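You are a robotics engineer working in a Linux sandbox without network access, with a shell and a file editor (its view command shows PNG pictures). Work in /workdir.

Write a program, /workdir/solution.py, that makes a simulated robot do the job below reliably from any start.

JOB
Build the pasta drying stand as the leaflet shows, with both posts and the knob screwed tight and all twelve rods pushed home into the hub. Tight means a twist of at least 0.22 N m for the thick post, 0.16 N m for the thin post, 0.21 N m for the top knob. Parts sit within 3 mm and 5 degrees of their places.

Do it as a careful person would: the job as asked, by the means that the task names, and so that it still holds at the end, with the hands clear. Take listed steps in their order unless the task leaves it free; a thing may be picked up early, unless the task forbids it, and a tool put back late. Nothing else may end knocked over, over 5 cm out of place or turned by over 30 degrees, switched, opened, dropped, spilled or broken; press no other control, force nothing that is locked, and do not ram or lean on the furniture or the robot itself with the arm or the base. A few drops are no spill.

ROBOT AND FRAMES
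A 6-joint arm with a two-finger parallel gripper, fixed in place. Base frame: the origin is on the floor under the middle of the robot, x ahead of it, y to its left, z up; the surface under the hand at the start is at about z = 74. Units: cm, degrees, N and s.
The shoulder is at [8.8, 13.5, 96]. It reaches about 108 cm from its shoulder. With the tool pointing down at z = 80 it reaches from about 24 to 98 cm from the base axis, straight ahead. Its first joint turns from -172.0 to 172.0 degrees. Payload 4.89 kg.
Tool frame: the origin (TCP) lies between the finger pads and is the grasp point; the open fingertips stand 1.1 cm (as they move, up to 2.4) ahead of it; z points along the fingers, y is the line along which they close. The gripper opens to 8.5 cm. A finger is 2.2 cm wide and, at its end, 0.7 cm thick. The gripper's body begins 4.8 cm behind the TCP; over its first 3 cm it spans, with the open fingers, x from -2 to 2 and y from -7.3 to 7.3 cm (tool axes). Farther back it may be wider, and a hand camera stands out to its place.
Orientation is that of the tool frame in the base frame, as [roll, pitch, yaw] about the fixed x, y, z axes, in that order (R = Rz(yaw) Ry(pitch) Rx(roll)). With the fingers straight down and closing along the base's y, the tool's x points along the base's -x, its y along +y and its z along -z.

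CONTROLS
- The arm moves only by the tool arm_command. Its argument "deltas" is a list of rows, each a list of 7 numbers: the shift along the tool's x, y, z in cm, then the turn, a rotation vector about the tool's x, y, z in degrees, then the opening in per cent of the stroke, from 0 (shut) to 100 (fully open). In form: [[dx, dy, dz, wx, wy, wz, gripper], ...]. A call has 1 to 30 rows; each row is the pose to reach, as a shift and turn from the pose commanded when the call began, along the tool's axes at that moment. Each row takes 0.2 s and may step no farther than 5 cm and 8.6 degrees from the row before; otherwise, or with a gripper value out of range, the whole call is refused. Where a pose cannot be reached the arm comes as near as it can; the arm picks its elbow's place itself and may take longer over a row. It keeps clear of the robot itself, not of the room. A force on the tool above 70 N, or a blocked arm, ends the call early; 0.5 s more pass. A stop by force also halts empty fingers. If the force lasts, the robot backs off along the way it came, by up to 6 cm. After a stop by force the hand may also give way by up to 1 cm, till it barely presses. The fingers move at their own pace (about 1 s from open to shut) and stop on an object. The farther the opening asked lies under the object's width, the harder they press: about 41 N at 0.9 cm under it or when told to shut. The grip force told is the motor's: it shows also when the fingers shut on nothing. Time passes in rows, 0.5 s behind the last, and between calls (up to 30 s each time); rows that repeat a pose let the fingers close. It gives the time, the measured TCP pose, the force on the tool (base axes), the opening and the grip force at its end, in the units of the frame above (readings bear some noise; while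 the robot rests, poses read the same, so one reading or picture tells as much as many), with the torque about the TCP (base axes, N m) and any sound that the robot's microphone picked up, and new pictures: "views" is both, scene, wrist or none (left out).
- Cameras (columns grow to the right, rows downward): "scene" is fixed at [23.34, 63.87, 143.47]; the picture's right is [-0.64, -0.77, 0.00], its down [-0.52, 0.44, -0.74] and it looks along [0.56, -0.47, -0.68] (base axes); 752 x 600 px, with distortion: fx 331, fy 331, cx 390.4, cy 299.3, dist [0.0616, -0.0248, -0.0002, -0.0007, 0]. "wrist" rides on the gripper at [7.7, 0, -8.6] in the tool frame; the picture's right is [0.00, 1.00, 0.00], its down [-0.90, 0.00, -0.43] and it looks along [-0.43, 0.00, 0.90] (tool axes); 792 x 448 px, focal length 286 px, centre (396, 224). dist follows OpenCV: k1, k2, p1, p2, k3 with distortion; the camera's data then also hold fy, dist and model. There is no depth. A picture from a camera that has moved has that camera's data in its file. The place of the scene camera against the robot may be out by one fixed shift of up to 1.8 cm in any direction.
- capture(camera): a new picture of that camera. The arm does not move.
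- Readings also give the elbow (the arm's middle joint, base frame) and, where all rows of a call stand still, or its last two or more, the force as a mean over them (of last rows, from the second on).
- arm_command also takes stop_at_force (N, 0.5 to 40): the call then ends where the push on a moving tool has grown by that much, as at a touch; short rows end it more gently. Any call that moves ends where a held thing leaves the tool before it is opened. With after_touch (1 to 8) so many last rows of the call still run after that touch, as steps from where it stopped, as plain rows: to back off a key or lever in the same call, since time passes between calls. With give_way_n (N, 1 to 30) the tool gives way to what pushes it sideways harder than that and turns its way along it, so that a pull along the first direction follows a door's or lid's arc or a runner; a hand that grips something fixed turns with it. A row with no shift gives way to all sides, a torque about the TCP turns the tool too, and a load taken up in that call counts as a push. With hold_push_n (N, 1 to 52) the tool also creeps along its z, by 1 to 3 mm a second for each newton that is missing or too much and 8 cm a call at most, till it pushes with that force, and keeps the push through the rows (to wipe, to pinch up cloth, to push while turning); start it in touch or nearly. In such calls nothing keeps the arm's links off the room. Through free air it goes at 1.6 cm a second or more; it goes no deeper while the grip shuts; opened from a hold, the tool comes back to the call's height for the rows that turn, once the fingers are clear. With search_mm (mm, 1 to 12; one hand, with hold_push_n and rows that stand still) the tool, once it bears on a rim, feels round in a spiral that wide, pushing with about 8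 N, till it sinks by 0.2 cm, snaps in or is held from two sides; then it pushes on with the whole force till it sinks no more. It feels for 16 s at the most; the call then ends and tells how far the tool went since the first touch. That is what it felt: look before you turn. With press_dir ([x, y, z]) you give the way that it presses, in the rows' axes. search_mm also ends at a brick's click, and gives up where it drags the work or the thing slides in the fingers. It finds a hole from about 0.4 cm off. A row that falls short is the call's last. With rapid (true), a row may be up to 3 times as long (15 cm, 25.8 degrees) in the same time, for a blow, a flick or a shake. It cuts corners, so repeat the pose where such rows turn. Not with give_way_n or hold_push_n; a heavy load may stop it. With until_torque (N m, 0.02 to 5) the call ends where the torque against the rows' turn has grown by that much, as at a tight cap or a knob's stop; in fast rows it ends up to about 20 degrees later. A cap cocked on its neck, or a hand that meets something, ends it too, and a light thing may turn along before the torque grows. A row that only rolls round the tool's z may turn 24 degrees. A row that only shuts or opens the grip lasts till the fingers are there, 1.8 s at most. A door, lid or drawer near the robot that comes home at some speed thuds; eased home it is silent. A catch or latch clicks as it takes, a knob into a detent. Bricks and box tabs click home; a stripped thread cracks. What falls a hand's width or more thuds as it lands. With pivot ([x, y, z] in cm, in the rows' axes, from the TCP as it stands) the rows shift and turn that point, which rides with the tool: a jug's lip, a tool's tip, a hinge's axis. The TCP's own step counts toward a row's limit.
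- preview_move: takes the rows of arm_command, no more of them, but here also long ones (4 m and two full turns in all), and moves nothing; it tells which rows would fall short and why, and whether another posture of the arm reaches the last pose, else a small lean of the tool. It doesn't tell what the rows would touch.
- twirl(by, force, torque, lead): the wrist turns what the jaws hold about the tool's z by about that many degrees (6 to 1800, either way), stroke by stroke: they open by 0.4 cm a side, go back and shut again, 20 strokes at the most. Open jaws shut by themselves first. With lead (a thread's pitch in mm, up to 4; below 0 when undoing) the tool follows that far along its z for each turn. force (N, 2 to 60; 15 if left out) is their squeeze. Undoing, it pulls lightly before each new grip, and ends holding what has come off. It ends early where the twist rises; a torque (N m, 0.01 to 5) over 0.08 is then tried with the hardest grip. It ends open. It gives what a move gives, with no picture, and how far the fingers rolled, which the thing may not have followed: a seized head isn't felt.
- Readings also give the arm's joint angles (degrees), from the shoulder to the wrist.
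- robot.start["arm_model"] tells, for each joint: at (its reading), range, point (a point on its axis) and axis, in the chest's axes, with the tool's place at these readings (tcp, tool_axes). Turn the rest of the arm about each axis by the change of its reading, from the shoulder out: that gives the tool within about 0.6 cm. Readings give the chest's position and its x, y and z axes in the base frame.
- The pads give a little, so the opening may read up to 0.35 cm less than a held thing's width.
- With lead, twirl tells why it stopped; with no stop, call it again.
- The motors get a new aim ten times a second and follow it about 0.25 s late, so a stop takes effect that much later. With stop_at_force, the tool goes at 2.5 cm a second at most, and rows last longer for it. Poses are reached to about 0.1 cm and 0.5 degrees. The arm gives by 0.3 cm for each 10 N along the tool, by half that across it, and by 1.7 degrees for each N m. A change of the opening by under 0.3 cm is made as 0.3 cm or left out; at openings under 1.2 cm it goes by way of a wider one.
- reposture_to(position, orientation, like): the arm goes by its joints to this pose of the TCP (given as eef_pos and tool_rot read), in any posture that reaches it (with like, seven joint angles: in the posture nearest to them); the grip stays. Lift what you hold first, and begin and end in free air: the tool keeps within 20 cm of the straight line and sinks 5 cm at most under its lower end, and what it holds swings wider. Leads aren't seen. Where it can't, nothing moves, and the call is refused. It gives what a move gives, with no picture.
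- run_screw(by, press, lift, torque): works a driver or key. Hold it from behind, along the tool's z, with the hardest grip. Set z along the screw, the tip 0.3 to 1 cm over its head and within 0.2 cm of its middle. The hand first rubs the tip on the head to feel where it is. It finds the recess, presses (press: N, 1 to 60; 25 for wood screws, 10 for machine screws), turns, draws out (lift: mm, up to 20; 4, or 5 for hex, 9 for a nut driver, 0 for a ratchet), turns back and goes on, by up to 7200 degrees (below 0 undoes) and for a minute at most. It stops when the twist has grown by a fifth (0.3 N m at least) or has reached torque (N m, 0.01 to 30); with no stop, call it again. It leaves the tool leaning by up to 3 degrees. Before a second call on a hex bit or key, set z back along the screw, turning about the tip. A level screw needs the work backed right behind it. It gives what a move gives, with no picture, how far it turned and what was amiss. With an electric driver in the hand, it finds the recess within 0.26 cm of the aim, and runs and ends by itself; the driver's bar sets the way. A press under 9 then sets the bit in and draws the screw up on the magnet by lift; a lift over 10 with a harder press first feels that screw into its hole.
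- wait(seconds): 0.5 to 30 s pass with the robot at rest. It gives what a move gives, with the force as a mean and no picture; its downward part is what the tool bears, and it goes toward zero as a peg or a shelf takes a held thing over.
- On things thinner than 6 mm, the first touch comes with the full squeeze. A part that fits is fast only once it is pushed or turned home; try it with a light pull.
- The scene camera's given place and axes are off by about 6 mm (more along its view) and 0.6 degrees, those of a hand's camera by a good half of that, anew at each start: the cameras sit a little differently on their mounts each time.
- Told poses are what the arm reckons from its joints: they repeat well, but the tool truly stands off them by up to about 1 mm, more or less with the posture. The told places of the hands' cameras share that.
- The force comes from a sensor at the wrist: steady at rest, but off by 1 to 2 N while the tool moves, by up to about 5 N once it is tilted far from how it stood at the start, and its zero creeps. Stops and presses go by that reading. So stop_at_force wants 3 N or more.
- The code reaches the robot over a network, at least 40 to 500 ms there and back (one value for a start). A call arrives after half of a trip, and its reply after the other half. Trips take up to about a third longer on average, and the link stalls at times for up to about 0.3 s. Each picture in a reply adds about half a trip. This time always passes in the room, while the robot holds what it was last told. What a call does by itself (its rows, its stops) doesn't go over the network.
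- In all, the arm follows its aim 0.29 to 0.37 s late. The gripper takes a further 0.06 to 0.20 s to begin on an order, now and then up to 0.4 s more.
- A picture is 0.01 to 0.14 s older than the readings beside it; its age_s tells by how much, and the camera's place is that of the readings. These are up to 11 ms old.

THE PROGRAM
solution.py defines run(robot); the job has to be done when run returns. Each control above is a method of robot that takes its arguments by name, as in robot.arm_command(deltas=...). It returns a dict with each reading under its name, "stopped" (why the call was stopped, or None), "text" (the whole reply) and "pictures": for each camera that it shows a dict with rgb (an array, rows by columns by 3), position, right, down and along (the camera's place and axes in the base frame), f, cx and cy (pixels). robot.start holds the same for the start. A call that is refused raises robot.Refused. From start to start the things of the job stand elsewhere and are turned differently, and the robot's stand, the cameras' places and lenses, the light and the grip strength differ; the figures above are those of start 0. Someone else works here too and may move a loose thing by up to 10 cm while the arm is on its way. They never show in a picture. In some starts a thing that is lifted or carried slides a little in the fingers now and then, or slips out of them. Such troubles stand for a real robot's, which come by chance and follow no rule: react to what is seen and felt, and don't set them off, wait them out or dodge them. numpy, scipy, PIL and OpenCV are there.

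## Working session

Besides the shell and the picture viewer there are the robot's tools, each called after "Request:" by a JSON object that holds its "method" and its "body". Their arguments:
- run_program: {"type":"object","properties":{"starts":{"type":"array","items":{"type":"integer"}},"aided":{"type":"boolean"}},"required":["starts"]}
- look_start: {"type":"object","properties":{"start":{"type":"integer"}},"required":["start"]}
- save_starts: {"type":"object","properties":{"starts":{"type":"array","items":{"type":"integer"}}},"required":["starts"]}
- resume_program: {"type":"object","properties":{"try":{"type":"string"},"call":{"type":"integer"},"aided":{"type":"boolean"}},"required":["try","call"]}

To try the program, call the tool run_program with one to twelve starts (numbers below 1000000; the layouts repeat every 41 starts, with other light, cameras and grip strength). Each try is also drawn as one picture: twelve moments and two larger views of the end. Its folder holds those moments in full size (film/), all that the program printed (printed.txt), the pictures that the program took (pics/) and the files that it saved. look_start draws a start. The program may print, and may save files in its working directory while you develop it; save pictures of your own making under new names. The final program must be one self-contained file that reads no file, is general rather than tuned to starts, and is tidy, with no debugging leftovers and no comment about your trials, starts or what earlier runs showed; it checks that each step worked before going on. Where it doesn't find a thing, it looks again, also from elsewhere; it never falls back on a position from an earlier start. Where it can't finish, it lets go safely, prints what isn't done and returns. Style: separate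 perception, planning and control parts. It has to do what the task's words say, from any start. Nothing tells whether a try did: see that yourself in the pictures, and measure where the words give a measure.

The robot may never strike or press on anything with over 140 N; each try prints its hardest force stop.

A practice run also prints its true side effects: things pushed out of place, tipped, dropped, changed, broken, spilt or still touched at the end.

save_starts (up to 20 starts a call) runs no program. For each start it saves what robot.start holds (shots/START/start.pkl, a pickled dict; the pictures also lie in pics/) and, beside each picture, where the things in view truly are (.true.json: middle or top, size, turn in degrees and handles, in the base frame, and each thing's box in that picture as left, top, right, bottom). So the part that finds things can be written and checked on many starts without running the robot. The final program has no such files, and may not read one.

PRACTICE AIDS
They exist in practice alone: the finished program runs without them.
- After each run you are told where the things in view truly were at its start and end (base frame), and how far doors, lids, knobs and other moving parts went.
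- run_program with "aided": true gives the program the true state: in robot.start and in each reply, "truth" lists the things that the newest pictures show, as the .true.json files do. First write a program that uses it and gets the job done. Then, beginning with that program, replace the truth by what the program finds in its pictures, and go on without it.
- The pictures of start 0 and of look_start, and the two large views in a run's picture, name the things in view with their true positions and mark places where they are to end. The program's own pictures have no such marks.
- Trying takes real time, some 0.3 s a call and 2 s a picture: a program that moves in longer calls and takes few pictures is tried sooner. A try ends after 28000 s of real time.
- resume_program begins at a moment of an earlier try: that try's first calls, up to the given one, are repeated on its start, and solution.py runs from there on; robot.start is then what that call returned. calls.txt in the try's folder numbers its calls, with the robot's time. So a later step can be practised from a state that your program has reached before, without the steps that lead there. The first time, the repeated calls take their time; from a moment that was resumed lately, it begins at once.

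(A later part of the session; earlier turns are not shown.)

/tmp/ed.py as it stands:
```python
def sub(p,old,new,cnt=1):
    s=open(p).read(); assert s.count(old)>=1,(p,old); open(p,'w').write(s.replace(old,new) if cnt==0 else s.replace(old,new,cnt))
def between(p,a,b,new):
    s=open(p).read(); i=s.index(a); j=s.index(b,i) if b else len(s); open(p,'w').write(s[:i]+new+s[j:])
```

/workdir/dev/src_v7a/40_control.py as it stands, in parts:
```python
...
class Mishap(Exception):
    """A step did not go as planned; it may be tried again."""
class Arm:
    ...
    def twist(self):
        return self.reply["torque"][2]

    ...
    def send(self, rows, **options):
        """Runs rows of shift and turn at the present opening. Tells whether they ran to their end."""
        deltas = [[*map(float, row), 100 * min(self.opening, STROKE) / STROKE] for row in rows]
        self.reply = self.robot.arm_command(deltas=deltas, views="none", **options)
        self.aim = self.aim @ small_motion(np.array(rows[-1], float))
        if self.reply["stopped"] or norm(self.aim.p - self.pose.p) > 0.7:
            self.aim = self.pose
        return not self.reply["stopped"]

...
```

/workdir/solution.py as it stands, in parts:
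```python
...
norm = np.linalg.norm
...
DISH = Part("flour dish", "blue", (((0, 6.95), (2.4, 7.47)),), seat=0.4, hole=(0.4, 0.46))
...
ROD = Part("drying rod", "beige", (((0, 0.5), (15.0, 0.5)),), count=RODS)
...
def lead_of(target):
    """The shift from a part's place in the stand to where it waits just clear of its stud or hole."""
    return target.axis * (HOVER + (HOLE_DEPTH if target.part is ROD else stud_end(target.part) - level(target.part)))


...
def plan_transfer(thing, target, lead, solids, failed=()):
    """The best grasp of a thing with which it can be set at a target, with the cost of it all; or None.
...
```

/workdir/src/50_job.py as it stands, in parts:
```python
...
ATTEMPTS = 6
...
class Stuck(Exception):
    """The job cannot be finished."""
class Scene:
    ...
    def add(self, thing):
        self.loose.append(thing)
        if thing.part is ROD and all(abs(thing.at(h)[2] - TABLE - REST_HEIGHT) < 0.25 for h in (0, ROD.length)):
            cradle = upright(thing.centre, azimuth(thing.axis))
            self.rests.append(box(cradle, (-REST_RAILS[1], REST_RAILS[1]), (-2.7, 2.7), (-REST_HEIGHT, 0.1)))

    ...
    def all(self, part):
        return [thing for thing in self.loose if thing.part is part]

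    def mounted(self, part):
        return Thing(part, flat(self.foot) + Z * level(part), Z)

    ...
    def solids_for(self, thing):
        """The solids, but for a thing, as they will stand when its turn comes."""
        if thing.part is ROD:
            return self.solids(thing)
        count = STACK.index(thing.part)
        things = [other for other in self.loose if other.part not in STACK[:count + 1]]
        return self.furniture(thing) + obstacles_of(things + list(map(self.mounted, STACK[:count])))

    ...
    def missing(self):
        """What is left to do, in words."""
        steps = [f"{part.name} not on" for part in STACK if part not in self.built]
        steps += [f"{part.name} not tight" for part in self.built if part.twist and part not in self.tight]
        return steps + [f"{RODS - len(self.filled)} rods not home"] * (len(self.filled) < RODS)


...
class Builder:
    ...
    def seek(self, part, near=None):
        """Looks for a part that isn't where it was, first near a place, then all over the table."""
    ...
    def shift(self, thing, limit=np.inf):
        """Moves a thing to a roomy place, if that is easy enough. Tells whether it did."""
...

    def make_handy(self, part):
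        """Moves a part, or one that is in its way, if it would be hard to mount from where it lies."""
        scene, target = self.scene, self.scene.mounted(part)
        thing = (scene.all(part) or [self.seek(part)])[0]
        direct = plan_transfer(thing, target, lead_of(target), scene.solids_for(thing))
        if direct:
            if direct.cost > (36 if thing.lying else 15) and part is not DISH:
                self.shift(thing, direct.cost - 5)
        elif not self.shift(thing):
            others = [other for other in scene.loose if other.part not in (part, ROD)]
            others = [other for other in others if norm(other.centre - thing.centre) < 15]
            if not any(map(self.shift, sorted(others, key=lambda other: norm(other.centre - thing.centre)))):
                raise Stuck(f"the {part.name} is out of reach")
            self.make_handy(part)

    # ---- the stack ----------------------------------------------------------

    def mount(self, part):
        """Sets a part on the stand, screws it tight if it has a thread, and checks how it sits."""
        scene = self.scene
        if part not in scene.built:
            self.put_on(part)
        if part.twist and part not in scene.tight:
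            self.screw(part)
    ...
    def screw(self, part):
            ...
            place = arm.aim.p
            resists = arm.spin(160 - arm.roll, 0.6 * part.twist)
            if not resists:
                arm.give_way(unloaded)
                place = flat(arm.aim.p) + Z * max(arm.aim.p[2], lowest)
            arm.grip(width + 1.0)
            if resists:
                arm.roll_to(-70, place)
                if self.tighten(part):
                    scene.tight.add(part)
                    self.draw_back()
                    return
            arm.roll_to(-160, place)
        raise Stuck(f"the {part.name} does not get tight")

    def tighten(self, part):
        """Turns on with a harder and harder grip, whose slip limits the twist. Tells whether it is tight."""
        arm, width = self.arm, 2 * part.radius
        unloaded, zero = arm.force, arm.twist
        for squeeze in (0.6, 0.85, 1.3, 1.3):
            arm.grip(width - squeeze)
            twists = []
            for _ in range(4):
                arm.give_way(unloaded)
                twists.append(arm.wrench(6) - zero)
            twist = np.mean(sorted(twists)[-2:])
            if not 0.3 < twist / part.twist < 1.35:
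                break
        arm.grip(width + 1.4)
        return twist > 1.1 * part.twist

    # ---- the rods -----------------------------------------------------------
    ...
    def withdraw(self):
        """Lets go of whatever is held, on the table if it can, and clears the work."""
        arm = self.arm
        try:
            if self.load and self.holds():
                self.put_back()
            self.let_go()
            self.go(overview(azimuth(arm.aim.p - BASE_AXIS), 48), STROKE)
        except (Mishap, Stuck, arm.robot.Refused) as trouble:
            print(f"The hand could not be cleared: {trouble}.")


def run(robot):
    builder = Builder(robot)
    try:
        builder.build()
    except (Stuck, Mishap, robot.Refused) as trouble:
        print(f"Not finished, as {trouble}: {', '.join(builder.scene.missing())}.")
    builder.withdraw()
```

```bash
cd /workdir && PYTHONPATH=dev python3 - <<'E'
from ed import *
J='src/50_job.py'; C='src/40_control.py'
between(J,"    def make_handy(self, part):","    # ---- the stack",'''    def make_handy(self, part):
        """Moves a part, or those that are in its way, if it would be hard to mount from where it lies."""
        scene, target = self.scene, self.scene.mounted(part)
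        for _ in range(ATTEMPTS):
            thing = (scene.all(part) or [self.seek(part)])[0]
            direct = plan_transfer(thing, target, lead_of(target), scene.solids_for(thing))
            if direct and direct.cost > (36 if thing.lying else 15) and part is not DISH:
                self.shift(thing, direct.cost - 5)
            if direct or self.shift(thing):
                return
            if not any(map(self.shift, scene.neighbours(thing))):
                break
        raise Stuck(f"the {part.name} is out of reach")

''')
sub(J,'''    def mounted(self, part):
''','''    def neighbours(self, thing):
        """The loose parts of the stack that lie close to a thing, the nearest first."""
        gaps = {other: norm(other.centre - thing.centre) for other in self.loose if other.part not in (thing.part, ROD)}
        return sorted((other for other in gaps if gaps[other] < 15), key=gaps.get)

    def mounted(self, part):
''')
sub(C,'''        self.reply = self.robot.arm_command(deltas=deltas, views="none", **options)
''','''        try:
            self.reply = self.robot.arm_command(deltas=deltas, views="none", **options)
        except self.robot.Refused as refusal:
            raise Mishap(f"a move was refused: {refusal}") from refusal
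''')
sub(J,"except (Mishap, Stuck, arm.robot.Refused) as trouble:","except (Mishap, Stuck) as trouble:")
sub(J,'''    except (Stuck, Mishap, robot.Refused) as trouble:
        print(f"Not finished, as {trouble}: {', '.join(builder.scene.missing())}.")
''','''    except Exception as trouble:     # whatever ends the work, the hand has to let go safely
        print(f"Not finished ({trouble}). Left to do: {', '.join(builder.scene.missing()) or 'the last check'}.")
''')
E
./build.sh final; awk 'length>120{print FILENAME": "FNR": "length}' solution.py; python3 -m pyflakes solution.py 2>&1 | head; python3 - <<'E'
import ast,re,collections
s=open('/workdir/solution.py').read(); t=ast.parse(s)
names=set()
for n in ast.walk(t):
    if isinstance(n,(ast.FunctionDef,ast.ClassDef)): names.add(n.name)
    if isinstance(n,ast.Name) and isinstance(n.ctx,ast.Store): names.add(n.id)
    if isinstance(n,ast.alias): names.add(n.asname or n.name)
    if isinstance(n,ast.Attribute) and isinstance(n.ctx,ast.Store): names.add(n.attr)
print([n for n in names if len(re.findall(r'\b'+re.escape(n)+r'\b',s))<2])
# unused locals / params
for f in ast.walk(t):
    if isinstance(f,ast.FunctionDef):
        st={n.id for n in ast.walk(f) if isinstance(n,ast.Name) and isinstance(n.ctx,ast.Store)}|{a.arg for a in f.args.args}
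        ld={n.id for n in ast.walk(f) if isinstance(n,ast.Name) and isinstance(n.ctx,ast.Load)}
        u=st-ld-{'_','self'}
        if u: print(f.name,u)
E
sed -n 200,206p runs/040_start64/calls.txt | cut -c1-400
```

```text
python3.13: No module named pyflakes
['__matmul__']
200 393.5 s capture
201 396.8 s arm_command
202 396.8 s capture
203 398.1 s arm_command
204 402.2 s arm_command
205 402.2 s capture
206 403.9 s arm_command
```

```bash
cd /workdir && PYTHONPATH=dev python3 - <<'E'
from ed import *
J='src/50_job.py'
sub(J,'''                if self.tighten(part):
                    scene.tight.add(part)
''','''                twist = self.tighten(part)
                if twist > 1.1 * part.twist:
                    print(f"The {part.name} is tight at {twist:.2f} N m.")
                    scene.tight.add(part)
''')
sub(J,"whose slip limits the twist. Tells whether it is tight.","whose slip limits the twist. Gives the twist reached.")
sub(J,"        return twist > 1.1 * part.twist\n","        return twist\n")
E
./build.sh all; cd dev; (timeout 570 python3 dry.py 0 1 2 3 4 5 6 7 8 9 10 11 12 13 > /tmp/d1.txt & timeout 570 python3 dry.py 14 15 16 17 18 19 20 21 22 23 24 25 26 27 > /tmp/d2.txt; wait); cut -c1-200 /tmp/d1.txt /tmp/d2.txt
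```

```text
0; 24s; 1087; 
1; 29s; 1112; ; h11 b23
2; 21s; 1099; ; h11 b23
3; 26s; 1077; 
4; 30s; 1057; ; h11 b-23
5; 50s; 1150; ; shift thick post [ 74. -43.]>[ 45. -56.] c1 l-0 b0; h10 b23
6; 30s; 1100; ; h11 b23
7; 29s; 1171; ; h10 b23
8; 34s; 1127; ; shift top knob [101. -24.]>[ 57. -45.] c7 l20 b-0; h10 b23; h11 b0F
9; 30s; 1110; 
10; 20s; 1063; ; h11 b-23
11; 49s; 1133; ; shift thick post [ 77. -45.]>[ 46. -62.] c2 l-0 b0
12; 32s; 1089; ; h11 b-23
13; 45s; 1186; ; shift thick post [ 63. -53.]>[ 70. -43.] c1 l-0 b0; h11 b-23
14; 42s; 1128; ; shift thick post [ 57. -37.]>[ 34. -60.] c2 l-0 b0; h11 b23
15; 26s; 1146; ; drying rod c41; h11 b23
16; 33s; 1076; ; h10 b0F
17; 31s; 1206; ; shift top knob [103. -19.]>[ 28. -59.] c7 l20 b0
18; 27s; 1097; ; h11 b-23
19; 49s; 1076; ; shift thick post [ 74. -42.]>[ 13. -62.] c0 l-0 b0; h11 b0F
20; 53s; 1234; ; shift thick post [ 70. -43.]>[ 58. -13.] c2 l-0 b0; shift brass collar [ 74. -28.]>[ 18. -59.] c0 l-0 b-0
21; 35s; 1194; ; shift top knob [104. -16.]>[ 64. -29.] c7 l20 b-0; h11 b-7
22; 49s; 1189; ; shift thick post [ 69. -50.]>[ 23. -58.] c5 l-11 b0; shift brass collar [ 88. -34.]>[ 58. -36.] c0 l-0 b-0
23; 29s; 1116; ; h11 b0F
24; 33s; 1053; ; h11 b-7
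25; 45s; 1104; ; shift thick post [ 82. -33.]>[ 61. -12.] c0 l-0 b0; h10 b0F
26; 22s; 1118; ; h11 b-23
27; 18s; 1051; ; h11 b-23
```

Request:
{"method": "run_program", "body": {"starts": [96,84,93,104,80,102,110,95,98,99,87,112]}}

```text
start 96: the program ran to its end; ended at 1215 s after 491 calls; force stops 0; side effects: none; picture: runs/042_start96/film.png
truly, at the start (base frame, cm): marble foot middle [69.0, -24.5, 76.2], turned -36.0 degrees; flour dish middle [99.0, -15.1, 75.2], turned -147.0 degrees; rod hub middle [53.3, -65.9, 75.8], turned 155.0 degrees; brass collar middle [63.8, -5.9, 74.5], turned -61.0 degrees; drying rod middle [86.0, 17.5, 76.1], turned -54.0 degrees; drying rod middle [83.4, 15.6, 76.1], turned -54.0 degrees; drying rod middle [80.8, 13.7, 76.1], turned -54.0 degrees; drying rod middle [78.2, 11.9, 76.1], turned -54.0 degrees; drying rod middle [75.6, 10.0, 76.1], turned -54.0 degrees; drying rod middle [73.0, 8.1, 76.1], turned -54.0 degrees; drying rod middle [45.4, -21.9, 76.1], turned -52.0 degrees; drying rod middle [42.9, -23.8, 76.1], turned -52.0 degrees; drying rod middle [40.4, -25.8, 76.1], turned -52.0 degrees; drying rod middle [37.8, -27.8, 76.1], turned -52.0 degrees; drying rod middle [35.3, -29.7, 76.1], turned -52.0 degrees; drying rod middle [32.8, -31.7, 76.1], turned -52.0 degrees
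truly, at the end (base frame, cm): marble foot middle [69.0, -24.5, 76.2], turned -36.0 degrees; flour dish middle [68.9, -24.5, 77.4], turned -168.0 degrees; rod hub middle [69.1, -24.5, 95.9], turned 172.0 degrees; brass collar middle [69.0, -24.6, 98.2], turned -88.0 degrees; drying rod middle [70.5, -14.5, 95.1], turned -98.0 degrees; drying rod middle [75.3, -16.5, 95.1], turned -127.0 degrees; drying rod middle [65.3, -15.2, 95.1], turned -68.0 degrees; drying rod middle [61.1, -18.3, 95.1], turned -38.0 degrees; drying rod middle [59.7, -28.2, 95.1], turned 21.0 degrees; drying rod middle [78.4, -20.7, 95.0], turned -158.0 degrees; drying rod middle [77.0, -30.9, 95.1], turned 141.0 degrees; drying rod middle [72.9, -33.9, 95.1], turned 112.0 degrees; drying rod middle [79.1, -25.9, 95.1], turned 172.0 degrees; drying rod middle [67.7, -34.6, 95.1], turned 82.0 degrees; drying rod middle [62.8, -32.5, 95.0], turned 52.0 degrees; drying rod middle [59.1, -23.1, 95.1], turned -9.0 degrees
Trying again: a move was stopped: stopped in row 3: the held thing left the tool; the commanded pose is now the measured one.
The thick post is tight at 0.31 N m.
The thin post is tight at 0.22 N m.
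The top knob is tight at 0.30 N m.

start 84: the program ran to its end; ended at 1203 s after 500 calls; force stops 0; side effects: none; picture: runs/042_start84/film.png
truly, at the start (base frame, cm): marble foot middle [62.5, -16.2, 76.2], turned -57.0 degrees; flour dish middle [102.1, -8.2, 75.2], turned -69.0 degrees; rod hub middle [44.2, -63.4, 75.8], turned -81.0 degrees; brass collar middle [57.0, -45.8, 74.5], turned 18.0 degrees; drying rod middle [81.6, 15.5, 76.1], turned -20.0 degrees; drying rod middle [80.5, 12.5, 76.1], turned -20.0 degrees; drying rod middle [79.4, 9.5, 76.1], turned -20.0 degrees; drying rod middle [78.3, 6.5, 76.1], turned -20.0 degrees; drying rod middle [77.2, 3.5, 76.1], turned -20.0 degrees; drying rod middle [76.1, 0.5, 76.1], turned -20.0 degrees; drying rod middle [35.6, -42.1, 76.1], turned -74.0 degrees; drying rod middle [32.6, -43.0, 76.1], turned -74.0 degrees; drying rod middle [29.5, -43.9, 76.1], turned -74.0 degrees; drying rod middle [26.4, -44.8, 76.1], turned -74.0 degrees; drying rod middle [23.3, -45.7, 76.1], turned -74.0 degrees; drying rod middle [20.3, -46.6, 76.1], turned -74.0 degrees
truly, at the end (base frame, cm): marble foot middle [62.5, -16.2, 76.2], turned -57.0 degrees; flour dish middle [62.4, -16.2, 77.4], turned -96.0 degrees; rod hub middle [62.5, -16.2, 95.9], turned -51.0 degrees; brass collar middle [62.4, -16.3, 98.2], turned 39.0 degrees; drying rod middle [70.3, -9.8, 95.0], turned -141.0 degrees; drying rod middle [58.8, -25.7, 95.0], turned 69.0 degrees; drying rod middle [72.5, -14.6, 95.0], turned -171.0 degrees; drying rod middle [72.0, -19.8, 95.0], turned -21.0 degrees; drying rod middle [64.1, -26.2, 95.0], turned 99.0 degrees; drying rod middle [68.9, -24.1, 95.1],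 turned 129.0 degrees; drying rod middle [66.0, -6.8, 95.1], turned -111.0 degrees; drying rod middle [60.9, -6.2, 95.1], turned -81.0 degrees; drying rod middle [56.1, -8.4, 95.1], turned -51.0 degrees; drying rod middle [53.0, -12.7, 95.1], turned -21.0 degrees; drying rod middle [52.5, -17.8, 95.0], turned 9.0 degrees; drying rod middle [54.7, -22.6, 95.1], turned 39.0 degrees
The thick post is tight at 0.34 N m.
The thin post is tight at 0.24 N m.
The top knob is tight at 0.27 N m.

start 93: the program ran to its end; ended at 1298 s after 557 calls; force stops 0; side effects: none; picture: runs/042_start93/film.png
truly, at the start (base frame, cm): marble foot middle [53.6, -43.2, 76.2], turned -115.0 degrees; flour dish middle [100.4, -34.7, 75.2], turned 68.0 degrees; rod hub middle [34.1, -78.0, 75.8], turned -90.0 degrees; brass collar middle [67.0, -24.3, 74.5], turned -57.0 degrees; drying rod middle [86.6, -3.8, 76.1], turned -27.0 degrees; drying rod middle [85.1, -6.7, 76.1], turned -27.0 degrees; drying rod middle [83.7, -9.5, 76.1], turned -27.0 degrees; drying rod middle [82.2, -12.4, 76.1], turned -27.0 degrees; drying rod middle [80.8, -15.3, 76.1], turned -27.0 degrees; drying rod middle [79.3, -18.1, 76.1], turned -27.0 degrees; drying rod middle [33.6, -49.8, 76.1], turned -56.0 degrees; drying rod middle [31.0, -51.6, 76.1], turned -56.0 degrees; drying rod middle [28.3, -53.4, 76.1], turned -56.0 degrees; drying rod middle [25.7, -55.2, 76.1], turned -56.0 degrees; drying rod middle [23.0, -57.0, 76.1], turned -56.0 degrees; drying rod middle [20.4, -58.8, 76.1], turned -56.0 degrees
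truly, at the end (base frame, cm): marble foot middle [53.6, -43.2, 76.2], turned -115.0 degrees; flour dish middle [53.6, -43.3, 77.4], turned 46.0 degrees; rod hub middle [53.5, -43.2, 95.9], turned -72.0 degrees; brass collar middle [53.5, -43.2, 98.2], turned -83.0 degrees; drying rod middle [60.3, -35.7, 95.1], turned -132.0 degrees; drying rod middle [55.7, -33.3, 95.1], turned -103.0 degrees; drying rod middle [50.3, -33.6, 95.1], turned 109.0 degrees; drying rod middle [46.0, -36.4, 95.0], turned -42.0 degrees; drying rod middle [43.6, -41.0, 95.1], turned -12.0 degrees; drying rod middle [46.6, -50.6, 95.1], turned 47.0 degrees; drying rod middle [61.0, -50.0, 95.1], turned 138.0 degrees; drying rod middle [63.4, -45.3, 95.1], turned 168.0 degrees; drying rod middle [56.5, -52.8, 95.1], turned 108.0 degrees; drying rod middle [51.2, -53.1, 95.1], turned 77.0 degrees; drying rod middle [63.1, -40.1, 95.1], turned -163.0 degrees; drying rod middle [43.8, -46.3, 95.0], turned 18.0 degrees
Trying again: a move was stopped: stopped in row 3: the held thing left the tool; the commanded pose is now the measured one.
The thick post is tight at 0.41 N m.
The thin post is tight at 0.27 N m.
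Trying again: a move was stopped: stopped in row 8: the held thing left the tool; the commanded pose is now the measured one.
Trying again: a move was stopped: stopped in row 3: the held thing left the tool; the commanded pose is now the measured one.
The top knob is tight at 0.36 N m.
Trying again: a move was stopped: stopped in row 12: the held thing left the tool; the commanded pose is now the measured one.

start 104: the program ran to its end; ended at 1310 s after 511 calls; force stops 0; side effects: none; picture: runs/042_start104/film.png
truly, at the start (base frame, cm): marble foot middle [72.7, -25.9, 76.2], turned 38.0 degrees; flour dish middle [99.6, -10.5, 75.2], turned -108.0 degrees; rod hub middle [47.6, -64.6, 75.8], turned 43.0 degrees; brass collar middle [88.5, -33.8, 74.5], turned -17.0 degrees; drying rod middle [86.5, 6.4, 76.1], turned -49.0 degrees; drying rod middle [84.1, 4.3, 76.1], turned -49.0 degrees; drying rod middle [81.7, 2.2, 76.1], turned -49.0 degrees; drying rod middle [79.2, 0.1, 76.1], turned -49.0 degrees; drying rod middle [76.8, -2.0, 76.1], turned -49.0 degrees; drying rod middle [74.4, -4.1, 76.1], turned -49.0 degrees; drying rod middle [43.6, -37.1, 76.1], turned -35.0 degrees; drying rod middle [41.7, -39.7, 76.1], turned -35.0 degrees; drying rod middle [39.9, -42.3, 76.1], turned -35.0 degrees; drying rod middle [38.0, -44.9, 76.1], turned -35.0 degrees; drying rod middle [36.2, -47.5, 76.1], turned -35.0 degrees; drying rod middle [34.3, -50.1, 76.1], turned -35.0 degrees
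truly, at the end (base frame, cm): marble foot middle [72.8, -25.9, 76.2], turned 38.0 degrees; flour dish middle [72.7, -26.0, 77.4], turned -123.0 degrees; rod hub middle [72.8, -26.0, 95.9], turned 63.0 degrees; brass collar middle [72.7, -26.0, 98.2], turned -31.0 degrees; drying rod middle [72.3, -15.9, 95.1], turned -88.0 degrees; drying rod middle [68.1, -35.0, 95.1], turned 62.0 degrees; drying rod middle [82.9, -25.5, 95.1], turned -177.0 degrees; drying rod middle [73.2, -36.1, 95.1], turned 92.0 degrees; drying rod middle [81.8, -30.7, 95.1], turned -28.0 degrees; drying rod middle [78.3, -34.5, 95.1], turned 123.0 degrees; drying rod middle [81.3, -20.5, 95.1], turned -148.0 degrees; drying rod middle [77.4, -17.0, 95.1], turned -117.0 degrees; drying rod middle [67.4, -17.4, 95.1], turned -58.0 degrees; drying rod middle [63.8, -21.3, 95.1], turned -27.0 degrees; drying rod middle [62.7, -26.5, 95.1], turned 2.0 degrees; drying rod middle [64.2, -31.4, 95.1], turned 32.0 degrees
Trying again: the flour dish is not between the fingers.
The thick post is tight at 0.44 N m.
The thin post is tight at 0.22 N m.
The top knob is tight at 0.40 N m.

start 80: the program ran to its end; ended at 1097 s after 513 calls; force stops 0; side effects: none; picture: runs/042_start80/film.png
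truly, at the start (base frame, cm): marble foot middle [67.1, -42.3, 76.2], turned 134.0 degrees; flour dish middle [88.0, -28.2, 75.2], turned -139.0 degrees; rod hub middle [45.2, -73.5, 75.8], turned -129.0 degrees; brass collar middle [79.1, -49.9, 74.5], turned 19.0 degrees; drying rod middle [82.7, -9.6, 76.1], turned -57.0 degrees; drying rod middle [80.0, -11.3, 76.1], turned -57.0 degrees; drying rod middle [77.3, -13.0, 76.1], turned -57.0 degrees; drying rod middle [74.6, -14.7, 76.1], turned -57.0 degrees; drying rod middle [71.9, -16.5, 76.1], turned -57.0 degrees; drying rod middle [69.2, -18.2, 76.1], turned -57.0 degrees; drying rod middle [43.8, -44.7, 76.1], turned -34.0 degrees; drying rod middle [42.0, -47.3, 76.1], turned -34.0 degrees; drying rod middle [40.2, -50.0, 76.1], turned -34.0 degrees; drying rod middle [38.4, -52.6, 76.1], turned -34.0 degrees; drying rod middle [36.6, -55.3, 76.1], turned -34.0 degrees; drying rod middle [34.8, -57.9, 76.1], turned -34.0 degrees
truly, at the end (base frame, cm): marble foot middle [67.2, -42.3, 76.2], turned 131.0 degrees; flour dish middle [67.1, -42.4, 77.4], turned -154.0 degrees; rod hub middle [67.2, -42.4, 95.9], turned -102.0 degrees; brass collar middle [67.1, -42.3, 98.2], turned 19.0 degrees; drying rod middle [69.4, -32.5, 95.1], turned -102.0 degrees; drying rod middle [59.7, -35.6, 95.1], turned -42.0 degrees; drying rod middle [57.5, -45.5, 95.1], turned 18.0 degrees; drying rod middle [60.4, -49.9, 95.1], turned 48.0 degrees; drying rod middle [65.0, -52.3, 95.1], turned 78.0 degrees; drying rod middle [70.3, -52.0, 95.1], turned 108.0 degrees; drying rod middle [74.7, -49.2, 95.0], turned 138.0 degrees; drying rod middle [77.1, -44.5, 95.0], turned 168.0 degrees; drying rod middle [76.8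, -39.3, 95.1], turned -162.0 degrees; drying rod middle [74.0, -34.9, 95.1], turned -132.0 degrees; drying rod middle [57.3, -40.3, 95.1], turned -12.0 degrees; drying rod middle [64.1, -32.8, 95.1], turned -72.0 degrees
The thick post is tight at 0.39 N m.
The thin post is tight at 0.30 N m.
The top knob is tight at 0.30 N m.

start 102: the program ran to its end; ended at 1186 s after 503 calls; force stops 0; side effects: none; picture: runs/042_start102/film.png
truly, at the start (base frame, cm): marble foot middle [55.9, -32.4, 76.2], turned 133.0 degrees; flour dish middle [102.4, -0.8, 75.2], turned 78.0 degrees; rod hub middle [33.9, -70.9, 75.8], turned -76.0 degrees; brass collar middle [74.5, -28.2, 74.5], turned 46.0 degrees; drying rod middle [77.4, 6.8, 76.1], turned -34.0 degrees; drying rod middle [75.6, 4.1, 76.1], turned -34.0 degrees; drying rod middle [73.8, 1.5, 76.1], turned -34.0 degrees; drying rod middle [72.0, -1.1, 76.1], turned -34.0 degrees; drying rod middle [70.2, -3.8, 76.1], turned -34.0 degrees; drying rod middle [68.3, -6.4, 76.1], turned -34.0 degrees; drying rod middle [44.2, -41.6, 76.1], turned -36.0 degrees; drying rod middle [42.3, -44.2, 76.1], turned -36.0 degrees; drying rod middle [40.5, -46.8, 76.1], turned -36.0 degrees; drying rod middle [38.6, -49.4, 76.1], turned -36.0 degrees; drying rod middle [36.7, -52.0, 76.1], turned -36.0 degrees; drying rod middle [34.8, -54.6, 76.1], turned -36.0 degrees
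truly, at the end (base frame, cm): marble foot middle [55.9, -32.4, 76.2], turned 132.0 degrees; flour dish middle [55.8, -32.4, 77.4], turned 38.0 degrees; rod hub middle [55.9, -32.4, 95.9], turned -47.0 degrees; brass collar middle [55.9, -32.4, 98.2], turned 25.0 degrees; drying rod middle [58.8, -22.7, 95.0], turned -107.0 degrees; drying rod middle [63.3, -25.5, 95.1], turned -137.0 degrees; drying rod middle [53.6, -22.5, 95.1], turned -77.0 degrees; drying rod middle [49.0, -25.0, 95.1], turned -47.0 degrees; drying rod middle [46.2, -29.4, 95.1], turned -17.0 degrees; drying rod middle [48.5, -39.3, 95.0], turned 43.0 degrees; drying rod middle [65.5, -35.4, 95.1], turned 163.0 degrees; drying rod middle [62.8, -39.8, 95.1], turned -47.0 degrees; drying rod middle [65.8, -30.3, 95.1], turned -168.0 degrees; drying rod middle [58.1, -42.3, 95.1], turned 103.0 degrees; drying rod middle [52.8, -42.0, 95.1], turned 72.0 degrees; drying rod middle [46.0, -34.6, 95.1], turned 13.0 degrees
The thick post is tight at 0.39 N m.
The thin post is tight at 0.28 N m.
The top knob is tight at 0.49 N m.

start 110: the program ran to its end; ended at 1086 s after 474 calls; force stops 0; side effects: none; picture: runs/042_start110/film.png
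truly, at the start (base frame, cm): marble foot middle [73.1, -40.2, 76.2], turned -75.0 degrees; flour dish middle [98.0, -16.3, 75.2], turned -128.0 degrees; rod hub middle [50.8, -68.7, 75.8], turned 43.0 degrees; brass collar middle [109.8, -9.2, 74.5], turned 67.0 degrees; drying rod middle [83.7, -2.6, 76.1], turned -47.0 degrees; drying rod middle [81.4, -4.8, 76.1], turned -47.0 degrees; drying rod middle [79.1, -7.0, 76.1], turned -47.0 degrees; drying rod middle [76.8, -9.2, 76.1], turned -47.0 degrees; drying rod middle [74.5, -11.4, 76.1], turned -47.0 degrees; drying rod middle [72.1, -13.6, 76.1], turned -47.0 degrees; drying rod middle [49.2, -47.2, 76.1], turned -67.0 degrees; drying rod middle [46.3, -48.5, 76.1], turned -67.0 degrees; drying rod middle [43.3, -49.7, 76.1], turned -67.0 degrees; drying rod middle [40.4, -50.9, 76.1], turned -67.0 degrees; drying rod middle [37.4, -52.2, 76.1], turned -67.0 degrees; drying rod middle [34.5, -53.4, 76.1], turned -67.0 degrees
truly, at the end (base frame, cm): marble foot middle [73.1, -40.2, 76.2], turned -75.0 degrees; flour dish middle [73.0, -40.2, 77.4], turned -149.0 degrees; rod hub middle [73.1, -40.2, 95.9], turned 62.0 degrees; brass collar middle [73.1, -40.2, 98.2], turned 38.0 degrees; drying rod middle [67.7, -31.6, 95.1], turned -58.0 degrees; drying rod middle [63.0, -40.6, 95.1], turned 2.0 degrees; drying rod middle [64.6, -45.6, 95.1], turned 32.0 degrees; drying rod middle [68.4, -49.1, 95.1], turned 62.0 degrees; drying rod middle [73.5, -50.3, 95.1], turned 93.0 degrees; drying rod middle [78.7, -48.6, 95.1], turned 124.0 degrees; drying rod middle [82.1, -44.9, 95.1], turned 152.0 degrees; drying rod middle [83.2, -39.7, 95.1], turned -178.0 degrees; drying rod middle [81.6, -34.7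, 95.1], turned -147.0 degrees; drying rod middle [77.9, -31.3, 95.1], turned -118.0 degrees; drying rod middle [64.2, -35.5, 95.1], turned -28.0 degrees; drying rod middle [72.6, -30.1, 95.1], turned -87.0 degrees
The thick post is tight at 0.40 N m.
The thin post is tight at 0.32 N m.
The top knob is tight at 0.30 N m.

start 95: the program ran to its end; ended at 1244 s after 500 calls; force stops 0; side effects: none; picture: runs/042_start95/film.png
truly, at the start (base frame, cm): marble foot middle [55.6, -23.2, 76.2], turned 151.0 degrees; flour dish middle [81.2, -38.9, 75.2], turned 43.0 degrees; rod hub middle [23.8, -74.6, 75.8], turned -35.0 degrees; brass collar middle [53.4, -43.9, 74.5], turned -156.0 degrees; drying rod middle [86.8, -4.3, 76.1], turned -69.0 degrees; drying rod middle [83.8, -5.4, 76.1], turned -69.0 degrees; drying rod middle [80.8, -6.6, 76.1], turned -69.0 degrees; drying rod middle [77.8, -7.7, 76.1], turned -69.0 degrees; drying rod middle [74.8, -8.8, 76.1], turned -69.0 degrees; drying rod middle [71.8, -10.0, 76.1], turned -69.0 degrees; drying rod middle [42.0, -48.6, 76.1], turned -38.0 degrees; drying rod middle [40.1, -51.1, 76.1], turned -38.0 degrees; drying rod middle [38.1, -53.6, 76.1], turned -38.0 degrees; drying rod middle [36.1, -56.1, 76.1], turned -38.0 degrees; drying rod middle [34.1, -58.6, 76.1], turned -38.0 degrees; drying rod middle [32.1, -61.1, 76.1], turned -38.0 degrees
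truly, at the end (base frame, cm): marble foot middle [55.6, -23.2, 76.2], turned 151.0 degrees; flour dish middle [55.6, -23.2, 77.4], turned 40.0 degrees; rod hub middle [55.7, -23.3, 95.9], turned 6.0 degrees; brass collar middle [55.5, -23.3, 98.2], turned -147.0 degrees; drying rod middle [61.6, -31.5, 95.1], turned -54.0 degrees; drying rod middle [51.4, -32.5, 95.0], turned -115.0 degrees; drying rod middle [59.8, -14.0, 95.1], turned -114.0 degrees; drying rod middle [54.7, -13.2, 95.1], turned 95.0 degrees; drying rod middle [49.8, -15.0, 95.1], turned -54.0 degrees; drying rod middle [46.4, -19.1, 95.1], turned -25.0 degrees; drying rod middle [45.6, -24.2, 95.1], turned 5.0 degrees; drying rod middle [47.4, -29.1, 95.1], turned 35.0 degrees; drying rod middle [56.6, -33.3, 95.1], turned 95.0 degrees; drying rod middle [63.9, -17.4, 95.1], turned -145.0 degrees; drying rod middle [65.7, -22.3, 95.1], turned -175.0 degrees; drying rod middle [64.9, -27.4, 95.1], turned -25.0 degrees
Trying again: the flour dish is not between the fingers.
The thick post is tight at 0.34 N m.
The thin post is tight at 0.23 N m.
The top knob is tight at 0.29 N m.

start 98: the program ran to its end; ended at 1089 s after 482 calls; force stops 0; side effects: none; picture: runs/042_start98/film.png
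truly, at the start (base frame, cm): marble foot middle [68.3, -34.0, 76.2], turned 45.0 degrees; flour dish middle [101.3, -10.7, 75.2], turned -140.0 degrees; rod hub middle [48.6, -71.2, 75.8], turned -120.0 degrees; brass collar middle [71.9, -19.3, 74.5], turned 160.0 degrees; drying rod middle [87.7, 10.3, 76.1], turned -50.0 degrees; drying rod middle [85.3, 8.3, 76.1], turned -50.0 degrees; drying rod middle [82.8, 6.2, 76.1], turned -50.0 degrees; drying rod middle [80.4, 4.1, 76.1], turned -50.0 degrees; drying rod middle [78.0, 2.1, 76.1], turned -50.0 degrees; drying rod middle [75.5, 0.0, 76.1], turned -50.0 degrees; drying rod middle [43.9, -40.7, 76.1], turned -60.0 degrees; drying rod middle [41.2, -42.3, 76.1], turned -60.0 degrees; drying rod middle [38.4, -43.9, 76.1], turned -60.0 degrees; drying rod middle [35.6, -45.6, 76.1], turned -60.0 degrees; drying rod middle [32.9, -47.2, 76.1], turned -60.0 degrees; drying rod middle [30.1, -48.8, 76.1], turned -60.0 degrees
truly, at the end (base frame, cm): marble foot middle [68.3, -34.0, 76.2], turned 45.0 degrees; flour dish middle [68.2, -34.0, 77.4], turned -171.0 degrees; rod hub middle [68.3, -34.0, 95.9], turned -99.0 degrees; brass collar middle [68.3, -34.0, 98.2], turned 148.0 degrees; drying rod middle [70.0, -24.1, 95.1], turned -99.0 degrees; drying rod middle [64.8, -24.6, 95.1], turned -70.0 degrees; drying rod middle [60.5, -27.7, 95.1], turned -39.0 degrees; drying rod middle [58.9, -37.6, 95.0], turned 21.0 degrees; drying rod middle [61.9, -41.9, 95.0], turned 51.0 degrees; drying rod middle [77.8, -30.4, 95.1], turned -159.0 degrees; drying rod middle [76.2, -40.4, 95.0], turned -39.0 degrees; drying rod middle [78.3, -35.7, 95.1], turned 171.0 degrees; drying rod middle [72.0, -43.5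, 95.1], turned 111.0 degrees; drying rod middle [66.6, -44.0, 95.1], turned 80.0 degrees; drying rod middle [74.7, -26.2, 95.1], turned -129.0 degrees; drying rod middle [58.3, -32.4, 95.1], turned -9.0 degrees
The thick post is tight at 0.35 N m.
The thin post is tight at 0.33 N m.
The top knob is tight at 0.32 N m.

start 99: the program ran to its end; ended at 1123 s after 514 calls; force stops 0; side effects: none; picture: runs/042_start99/film.png
truly, at the start (base frame, cm): marble foot middle [64.7, -20.7, 76.2], turned -152.0 degrees; flour dish middle [84.9, -6.7, 75.2], turned -141.0 degrees; rod hub middle [55.0, -53.3, 75.8], turned 135.0 degrees; brass collar middle [68.6, -0.1, 74.5], turned -39.0 degrees; drying rod middle [78.7, 23.7, 76.1], turned -38.0 degrees; drying rod middle [76.7, 21.2, 76.1], turned -38.0 degrees; drying rod middle [74.7, 18.7, 76.1], turned -38.0 degrees; drying rod middle [72.8, 16.2, 76.1], turned -38.0 degrees; drying rod middle [70.8, 13.7, 76.1], turned -38.0 degrees; drying rod middle [68.8, 11.1, 76.1], turned -38.0 degrees; drying rod middle [32.1, -25.1, 76.1], turned -19.0 degrees; drying rod middle [31.1, -28.1, 76.1], turned -19.0 degrees; drying rod middle [30.1, -31.1, 76.1], turned -19.0 degrees; drying rod middle [29.0, -34.2, 76.1], turned -19.0 degrees; drying rod middle [28.0, -37.2, 76.1], turned -19.0 degrees; drying rod middle [27.0, -40.2, 76.1], turned -19.0 degrees
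truly, at the end (base frame, cm): marble foot middle [64.7, -20.6, 76.2], turned -151.0 degrees; flour dish middle [64.7, -20.6, 77.4], turned -153.0 degrees; rod hub middle [64.7, -20.7, 95.9], turned 149.0 degrees; brass collar middle [64.6, -20.7, 98.2], turned -70.0 degrees; drying rod middle [54.6, -20.5, 95.1], turned -1.0 degrees; drying rod middle [55.8, -25.5, 95.1], turned 28.0 degrees; drying rod middle [59.9, -11.8, 95.1], turned -61.0 degrees; drying rod middle [59.6, -29.4, 95.1], turned 59.0 degrees; drying rod middle [64.6, -30.8, 95.1], turned 89.0 degrees; drying rod middle [73.4, -25.9, 95.1], turned -31.0 degrees; drying rod middle [69.6, -29.6, 95.1], turned 119.0 degrees; drying rod middle [74.9, -20.9, 95.1], turned -1.0 degrees; drying rod middle [73.6, -15.8, 95.1], turned 29.0 degrees; drying rod middle [69.9, -12.0, 95.1], turned 59.0 degrees; drying rod middle [65.0, -10.6, 95.1], turned -91.0 degrees; drying rod middle [56.1, -15.5, 95.1], turned -31.0 degrees
Trying again: a move was stopped: stopped in row 3: the held thing left the tool; the commanded pose is now the measured one.
The thick post is tight at 0.38 N m.
Trying again: a move was stopped: stopped in row 3: the held thing left the tool; the commanded pose is now the measured one.
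The thin post is tight at 0.23 N m.
The top knob is tight at 0.38 N m.

start 87: the program ran to its end; ended at 1217 s after 490 calls; force stops 0; side effects: none; picture: runs/042_start87/film.png
truly, at the start (base frame, cm): marble foot middle [54.6, -35.4, 76.2], turned 77.0 degrees; flour dish middle [95.1, -23.3, 75.2], turned -143.0 degrees; rod hub middle [38.7, -73.7, 75.8], turned 86.0 degrees; brass collar middle [71.7, -20.9, 74.5], turned 81.0 degrees; drying rod middle [70.6, 1.4, 76.1], turned -29.0 degrees; drying rod middle [69.0, -1.5, 76.1], turned -29.0 degrees; drying rod middle [67.5, -4.3, 76.1], turned -29.0 degrees; drying rod middle [66.0, -7.1, 76.1], turned -29.0 degrees; drying rod middle [64.4, -9.9, 76.1], turned -29.0 degrees; drying rod middle [62.9, -12.7, 76.1], turned -29.0 degrees; drying rod middle [31.9, -39.0, 76.1], turned -27.0 degrees; drying rod middle [30.4, -41.8, 76.1], turned -27.0 degrees; drying rod middle [28.9, -44.6, 76.1], turned -27.0 degrees; drying rod middle [27.5, -47.5, 76.1], turned -27.0 degrees; drying rod middle [26.0, -50.3, 76.1], turned -27.0 degrees; drying rod middle [24.6, -53.2, 76.1], turned -27.0 degrees
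truly, at the end (base frame, cm): marble foot middle [54.6, -35.3, 76.2], turned 77.0 degrees; flour dish middle [54.6, -35.3, 77.4], turned -174.0 degrees; rod hub middle [54.7, -35.4, 95.9], turned 105.0 degrees; brass collar middle [54.6, -35.3, 98.2], turned 94.0 degrees; drying rod middle [44.9, -32.8, 95.1], turned -15.0 degrees; drying rod middle [44.9, -38.0, 95.1], turned 15.0 degrees; drying rod middle [52.1, -25.6, 95.1], turned -76.0 degrees; drying rod middle [47.5, -42.6, 95.1], turned 45.0 degrees; drying rod middle [52.0, -45.2, 95.1], turned 75.0 degrees; drying rod middle [64.4, -38.0, 95.1], turned 165.0 degrees; drying rod middle [61.9, -42.5, 95.1], turned -44.0 degrees; drying rod middle [57.3, -45.2, 95.1], turned 105.0 degrees; drying rod middle [64.4, -32.8, 95.1], turned 15.0 degrees; drying rod middle [61.8, -28.2, 95.0], turned -135.0 degrees; drying rod middle [57.3, -25.6, 95.1], turned -105.0 degrees; drying rod middle [47.5, -28.3, 95.1], turned -45.0 degrees
The thick post is tight at 0.36 N m.
The thin post is tight at 0.27 N m.
The top knob is tight at 0.30 N m.

start 112: the program ran to its end; ended at 1198 s after 515 calls; force stops 0; side effects: none; picture: runs/042_start112/film.png
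truly, at the start (base frame, cm): marble foot middle [69.5, -19.0, 76.2], turned 45.0 degrees; flour dish middle [110.2, -12.6, 75.2], turned 50.0 degrees; rod hub middle [68.4, -65.4, 75.8], turned 122.0 degrees; brass collar middle [101.6, -27.6, 74.5], turned -155.0 degrees; drying rod middle [97.0, 11.4, 76.1], turned -48.0 degrees; drying rod middle [94.6, 9.3, 76.1], turned -48.0 degrees; drying rod middle [92.2, 7.1, 76.1], turned -48.0 degrees; drying rod middle [89.9, 5.0, 76.1], turned -48.0 degrees; drying rod middle [87.5, 2.8, 76.1], turned -48.0 degrees; drying rod middle [85.1, 0.7, 76.1], turned -48.0 degrees; drying rod middle [46.6, -34.8, 76.1], turned -6.0 degrees; drying rod middle [46.3, -38.0, 76.1], turned -6.0 degrees; drying rod middle [45.9, -41.2, 76.1], turned -6.0 degrees; drying rod middle [45.6, -44.4, 76.1], turned -6.0 degrees; drying rod middle [45.3, -47.6, 76.1], turned -6.0 degrees; drying rod middle [45.0, -50.7, 76.1], turned -6.0 degrees
truly, at the end (base frame, cm): marble foot middle [69.5, -19.0, 76.2], turned 45.0 degrees; flour dish middle [69.5, -19.1, 77.4], turned 33.0 degrees; rod hub middle [69.5, -19.0, 95.9], turned 126.0 degrees; brass collar middle [69.4, -19.1, 98.2], turned -164.0 degrees; drying rod middle [61.3, -24.9, 95.1], turned -144.0 degrees; drying rod middle [60.3, -14.9, 95.1], turned -24.0 degrees; drying rod middle [73.6, -9.8, 95.0], turned 66.0 degrees; drying rod middle [65.3, -28.2, 95.1], turned 65.0 degrees; drying rod middle [70.5, -29.1, 95.1], turned 96.0 degrees; drying rod middle [75.4, -27.2, 95.1], turned -54.0 degrees; drying rod middle [78.7, -23.2, 95.1], turned -24.0 degrees; drying rod middle [79.6, -18.1, 95.1], turned 5.0 degrees; drying rod middle [77.7, -13.1, 95.0], turned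 36.0 degrees; drying rod middle [68.6, -8.9, 95.1], turned -85.0 degrees; drying rod middle [63.7, -10.7, 95.1], turned -55.0 degrees; drying rod middle [59.4, -20.0, 95.1], turned 5.0 degrees
The thick post is tight at 0.36 N m.
The thin post is tight at 0.23 N m.
The top knob is tight at 0.29 N m.
```

```bash
cd /workdir; python3 dev/summ.py runs/042_*; for s in 104 95; do grep -B14 -A12 'not between' runs/042_start$s/log.txt | cut -c1-190 | head -30; echo; done
```

```text
042_start102 t1186 push 12/12 short -0.09..0.15 ex -0.19..-0.04 minsup 0.92 b0F:y0.4 tw 0.05 0.34 0.28 0.48 slid
      >> shift thick post 
      >> shift brass collar 
042_start104 t1310 push 12/12 short -0.19..0.05 ex -0.18..-0.09 minsup 0.94 b0F:y-0.1 tw 0.44 0.19 0.37 slid
      >> seek flour dish 
      !! put_on the flour dish is not between the fingers
      >> shift thick post
      >> shift brass collar 
042_start110 t1085 push 12/12 short -0.11..0.19 ex -0.14..-0.05 minsup 0.90 b-8:y1.7 tw 0.37 0.27 0.27 slid
      >> shift brass collar 
042_start112 t1198 push 12/12 short -0.10..0.29 ex -0.16..-0.02 minsup 0.96 b0F:y0.4 tw 0.32 0.21 0.30 slid 0.6
      >> shift thick post 
      >> shift brass collar 
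      >> shift top knob 
042_start80 t1097 push 12/12 short -0.14..-0.06 ex -0.17..-0.04 minsup 0.86 b-22:y0.5 tw 0.04 0.32 0.29 0.31 slid
      >> shift brass collar
      >> shift top knob
042_start84 t1203 push 12/12 short -0.09..0.03 ex -0.20..-0.03 minsup 0.91 b0F:y0.1 tw 0.30 0.19 0.25 slid
042_start87 t1217 push 12/12 short -0.10..0.11 ex -0.15..0.02 minsup 0.97 b-22:y0.7 tw 0.35 0.27 0.29 slid
      >> shift thick post 
042_start93 t1298 push 12/12 short -0.21..0.06 ex -0.15..-0.00 minsup 0.94 b0:y1.0 tw 0.42 0.29 0.40 slid
      >> shift thick post 
       c33 t132 pick/travel 3 [76.26,-46.36,79.96]  stopped in row 3: the held thing left the tool;  
      !! shift a move was stopped: stopped in row 3: the held thin
      >> seek thick post 
      >> shift thick post 
      >> shift top knob 
       c146 t445 go/travel 18 [43.8,-63.27,96.83] e stopped in row 8: the held thing left the tool;  ['heard: thud']
      !! put_on a move was stopped: stopped in row 8: the held thi
      >> seek rod hub 
       c157 t478 pick/travel 3 [41.21,-67.38,81.74] stopped in row 3: the held thing left the tool;  
      !! put_on a move was stopped: stopped in row 3: the held thi
      >> seek rod hub 
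      >> shift top knob 
       c374 t1130 go/travel 14 [54.7,-28.28,94.33]  stopped in row 12: the held thing left the tool; 
      !! insert_rod a move was stopped: stopped in row 12: the hel
      >> seek drying rod 
042_start95 t1243 push 12/12 short -0.18..0.08 ex -0.16..-0.06 minsup 0.94 tw 0.28 0.18 0.26 slid
      >> seek flour dish 
      !! put_on the flour dish is not between the fingers
      >> shift thick post 
042_start96 t1214 push 12/12 short -0.06..0.10 ex -0.21..0.08 minsup 0.93 b22:y-0.9 tw 0.26 0.19 0.26 slid
       c19 t85 pick/travel 3 [95.31,-21.41,80.2] e  stopped in row 3: the held thing left the tool;  
      !! put_on a move was stopped: stopped in row 3: the held thi
      >> seek flour dish 
      >> shift thick post 
042_start98 t1089 push 12/13 short -0.12..0.01 ex -0.20..-0.09 minsup 0.92 b0F:y0.0 tw 0.36 0.30 0.29 slid
042_start99 t1123 push 12/12 short -0.08..0.12 ex -0.27..-0.11 minsup 0.95 b0F:y-0.0 tw 0.37 0.23 0.35 slid 0.4
       c19 t74 pick/travel 3 [81.1,-13.16,80.19] e  stopped in row 3: the held thing left the tool;  
      !! put_on a move was stopped: stopped in row 3: the held thi
      >> seek flour dish 
      >> shift top knob
       c98 t277 pick/travel 3 [41.82,-40.9,87.09] e  stopped in row 3: the held thing left the tool;  
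      !! put_on a move was stopped: stopped in row 3: the held thi
      >> seek thin post 
  fit fit_loose flour dish [99.68,-10.56,75.22] d [-0.03,0.03,0.01] ang 0.0 sup 0.84
  loose resight flour dish [99.68,-10.56,75.22] d [-0.03,0.03,0.01] ang 0.0 sup 0.84 agr 0.86
 c16 t78 take/travel 2 [95.21,-18.35,84.06] e [0.02,-0.02,0.07] er [0.1,0.,0.] q7 7 F [0.6,-0.5,-0.2] Tz 0.03 w 2.16 0.0  
 c17 t81 take/feel 18 [95.74,-17.34,78.89] e [0.,0.,0.] er [0.,0.,0.] q7 8 F [-0.3,0.5,0.1] Tz -0.03 w 2.16 0.1 stopped in row 13: the force on the tool changed 
 look 14
  fit fit_loose flour dish [99.76,-10.67,75.22] d [0.08,-0.11,-0.] ang 0.0 sup 0.02
  loose take flour dish [99.76,-10.67,75.22] d [0.08,-0.11,-0.] ang 0.0 sup 0.02 agr 0.04
 c18 t84 take/travel 3 [94.99,-18.76,85.95] e [0.02,-0.05,0.01] er [0.1,-0.,0.1] q7 6 F [0.1,0.,-0.9] Tz 0.0 w 2.16 0.1  
>> seek flour dish 
 c19 t86 go/travel 5 [89.04,-9.44,99.6] e [-0.04,-0.04,-0.01] er [-0.1,-0.1,0.] q7 -10 F [0.8,0.9,0.2] Tz -0.04 w 2.16 0.1  
 c20 t88 go/grip 2 [89.04,-9.44,99.63] e [-0.03,-0.03,0.03] er [-0.1,-0.1,0.] q7 -10 F [1.4,0.6,-0.1] Tz -0.03 w 8.53 0.1  
 look 15
  fit fit_fallen flour dish [91.19,-10.64,75.35] d [0.49,-0.04,0.15] ang 0.1 sup 1.00
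  fit fit_fallen flour dish [91.19,-10.64,75.37] d [0.48,-0.04,-1.43] ang 0.2 sup 1.00
!! take the flour dish is not between the fingers
!! put_on the flour dish is not between the fingers
>> recover
 c21 t91 draw_back/travel 4 [87.75,-9.37,104.46] e [-0.03,-0.1,0.03] er [-0.1,-0.1,0.] q7 -10 F [0.8,0.6,-0.5] Tz -0.04 w 8.53 0.0  
>> put_on flour dish
>> take flour dish 
 c22 t94 go/travel 6 [93.63,-1.54,85.91] e [-0.02,0.03,-0.03] er [-0.2,0.,-0.1] q7 9 F [0.4,0.2,-0.5] Tz 0.0 w 2.2 0.0  
 look 16
  fit fit_loose flour dish [91.24,-10.6,75.21] d [0.01,0.05,0.] ang 0.0 sup 0.85
  loose resight flour dish [91.24,-10.6,75.21] d [0.01,0.05,0.] ang 0.0 sup 0.85 agr 0.88
 c23 t97 take/travel 2 [93.6,-1.9,83.96] e [0.05,0.04,-0.03] er [-0.2,0.,-0.1] q7 8 F [0.4,0.4,0.1] Tz -0.01 w 2.2 0.2  
 c24 t101 take/feel 17 [93.19,-3.46,77.23] e [0.03,-0.05,0.07] er [-0.2,0.,-0.1] q7 7 F [0.3,0.1,0.] Tz 0.02 w 2.2 0.0  
 look 17
  fit fit_loose flour dish [91.23,-10.61,75.19] d [-0.,-0.01,-0.02] ang 0.0 sup 0.95

 look 14
  fit fit_loose flour dish [81.26,-39.07,75.22] d [0.03,-0.08,0.] ang 0.0 sup 0.07
  loose take flour dish [81.26,-39.07,75.22] d [0.03,-0.08,0.] ang 0.0 sup 0.07 agr 0.06
 c18 t83 take/travel 3 [85.96,-30.83,85.99] e [0.04,0.02,0.04] er [-0.1,-0.1,0.1] q7 4 F [0.7,0.6,-1.1] Tz -0.03 w 2.2 0.1  
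>> seek flour dish 
 c19 t86 go/travel 6 [78.05,-37.28,101.51] e [0.12,-0.01,0.01] er [0.2,0.1,0.] q7 -9 F [0.2,0.5,-0.1] Tz -0.01 w 2.2 0.1  
 c20 t89 go/grip 2 [78.05,-37.28,101.53] e [0.08,-0.,0.03] er [0.1,0.1,0.] q7 -9 F [0.4,0.,-0.3] Tz -0.01 w 8.51 0.1  
 look 15
 c21 t93 go/travel 12 [79.02,-41.93,101.49] e [0.05,-0.02,-0.01] er [0.1,0.1,-0.2] q7 -92 F [0.2,0.4,0.4] Tz 0.0 w 8.51 0.1  
 look 16
 c22 t99 go/travel 23 [82.33,-35.4,101.53] e [0.,0.04,0.03] er [-0.2,0.1,-0.1] q7 73 F [0.7,-0.3,0.3] Tz 0.0 w 8.51 0.0  
 look 17
  fit fit_fallen flour dish [75.08,-38.1,75.3] d [-0.14,-0.13,0.1] ang 0.1 sup 1.00
  fit fit_fallen flour dish [75.08,-38.1,75.31] d [-0.14,-0.13,-1.49] ang 0.2 sup 1.00
!! take the flour dish is not between the fingers
!! put_on the flour dish is not between the fingers
>> recover
 c23 t102 draw_back/travel 4 [83.99,-30.17,101.48] e [0.02,0.01,-0.03] er [-0.1,0.1,-0.2] q7 77 F [0.6,-0.2,0.1] Tz 0.0 w 8.51 0.0  
>> put_on flour dish
>> take flour dish 
 c24 t106 go/travel 10 [68.4,-44.7,85.98] e [-0.03,0.05,0.03] er [-0.,-0.,-0.] q7 -5 F [0.8,-0.7,0.5] Tz 0.06 w 2.2 0.0  
 look 18
  fit fit_loose flour dish [75.06,-38.08,75.23] d [-0.01,0.03,0.01] ang 0.0 sup 0.96
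  loose resight flour dish [75.06,-38.08,75.23] d [-0.01,0.03,0.01] ang 0.0 sup 0.96 agr 0.97
 c25 t108 take/travel 2 [68.72,-44.42,83.98] e [0.,-0.,-0.02] er [0.,0.1,0.] q7 -4 F [0.,-0.5,1.] Tz 0.03 w 2.2 0.1  
 c26 t112 take/feel 17 [69.76,-43.26,77.15] e [-0.03,0.08,-0.02] er [0.,0.1,0.] q7 -3 F [-0.8,-1.2,1.3] Tz 0.03 w 2.2 0.0  
 look 19
  fit fit_loose flour dish [75.04,-38.1,75.23] d [-0.02,-0.02,0.] ang 0.0 sup 1.00
```

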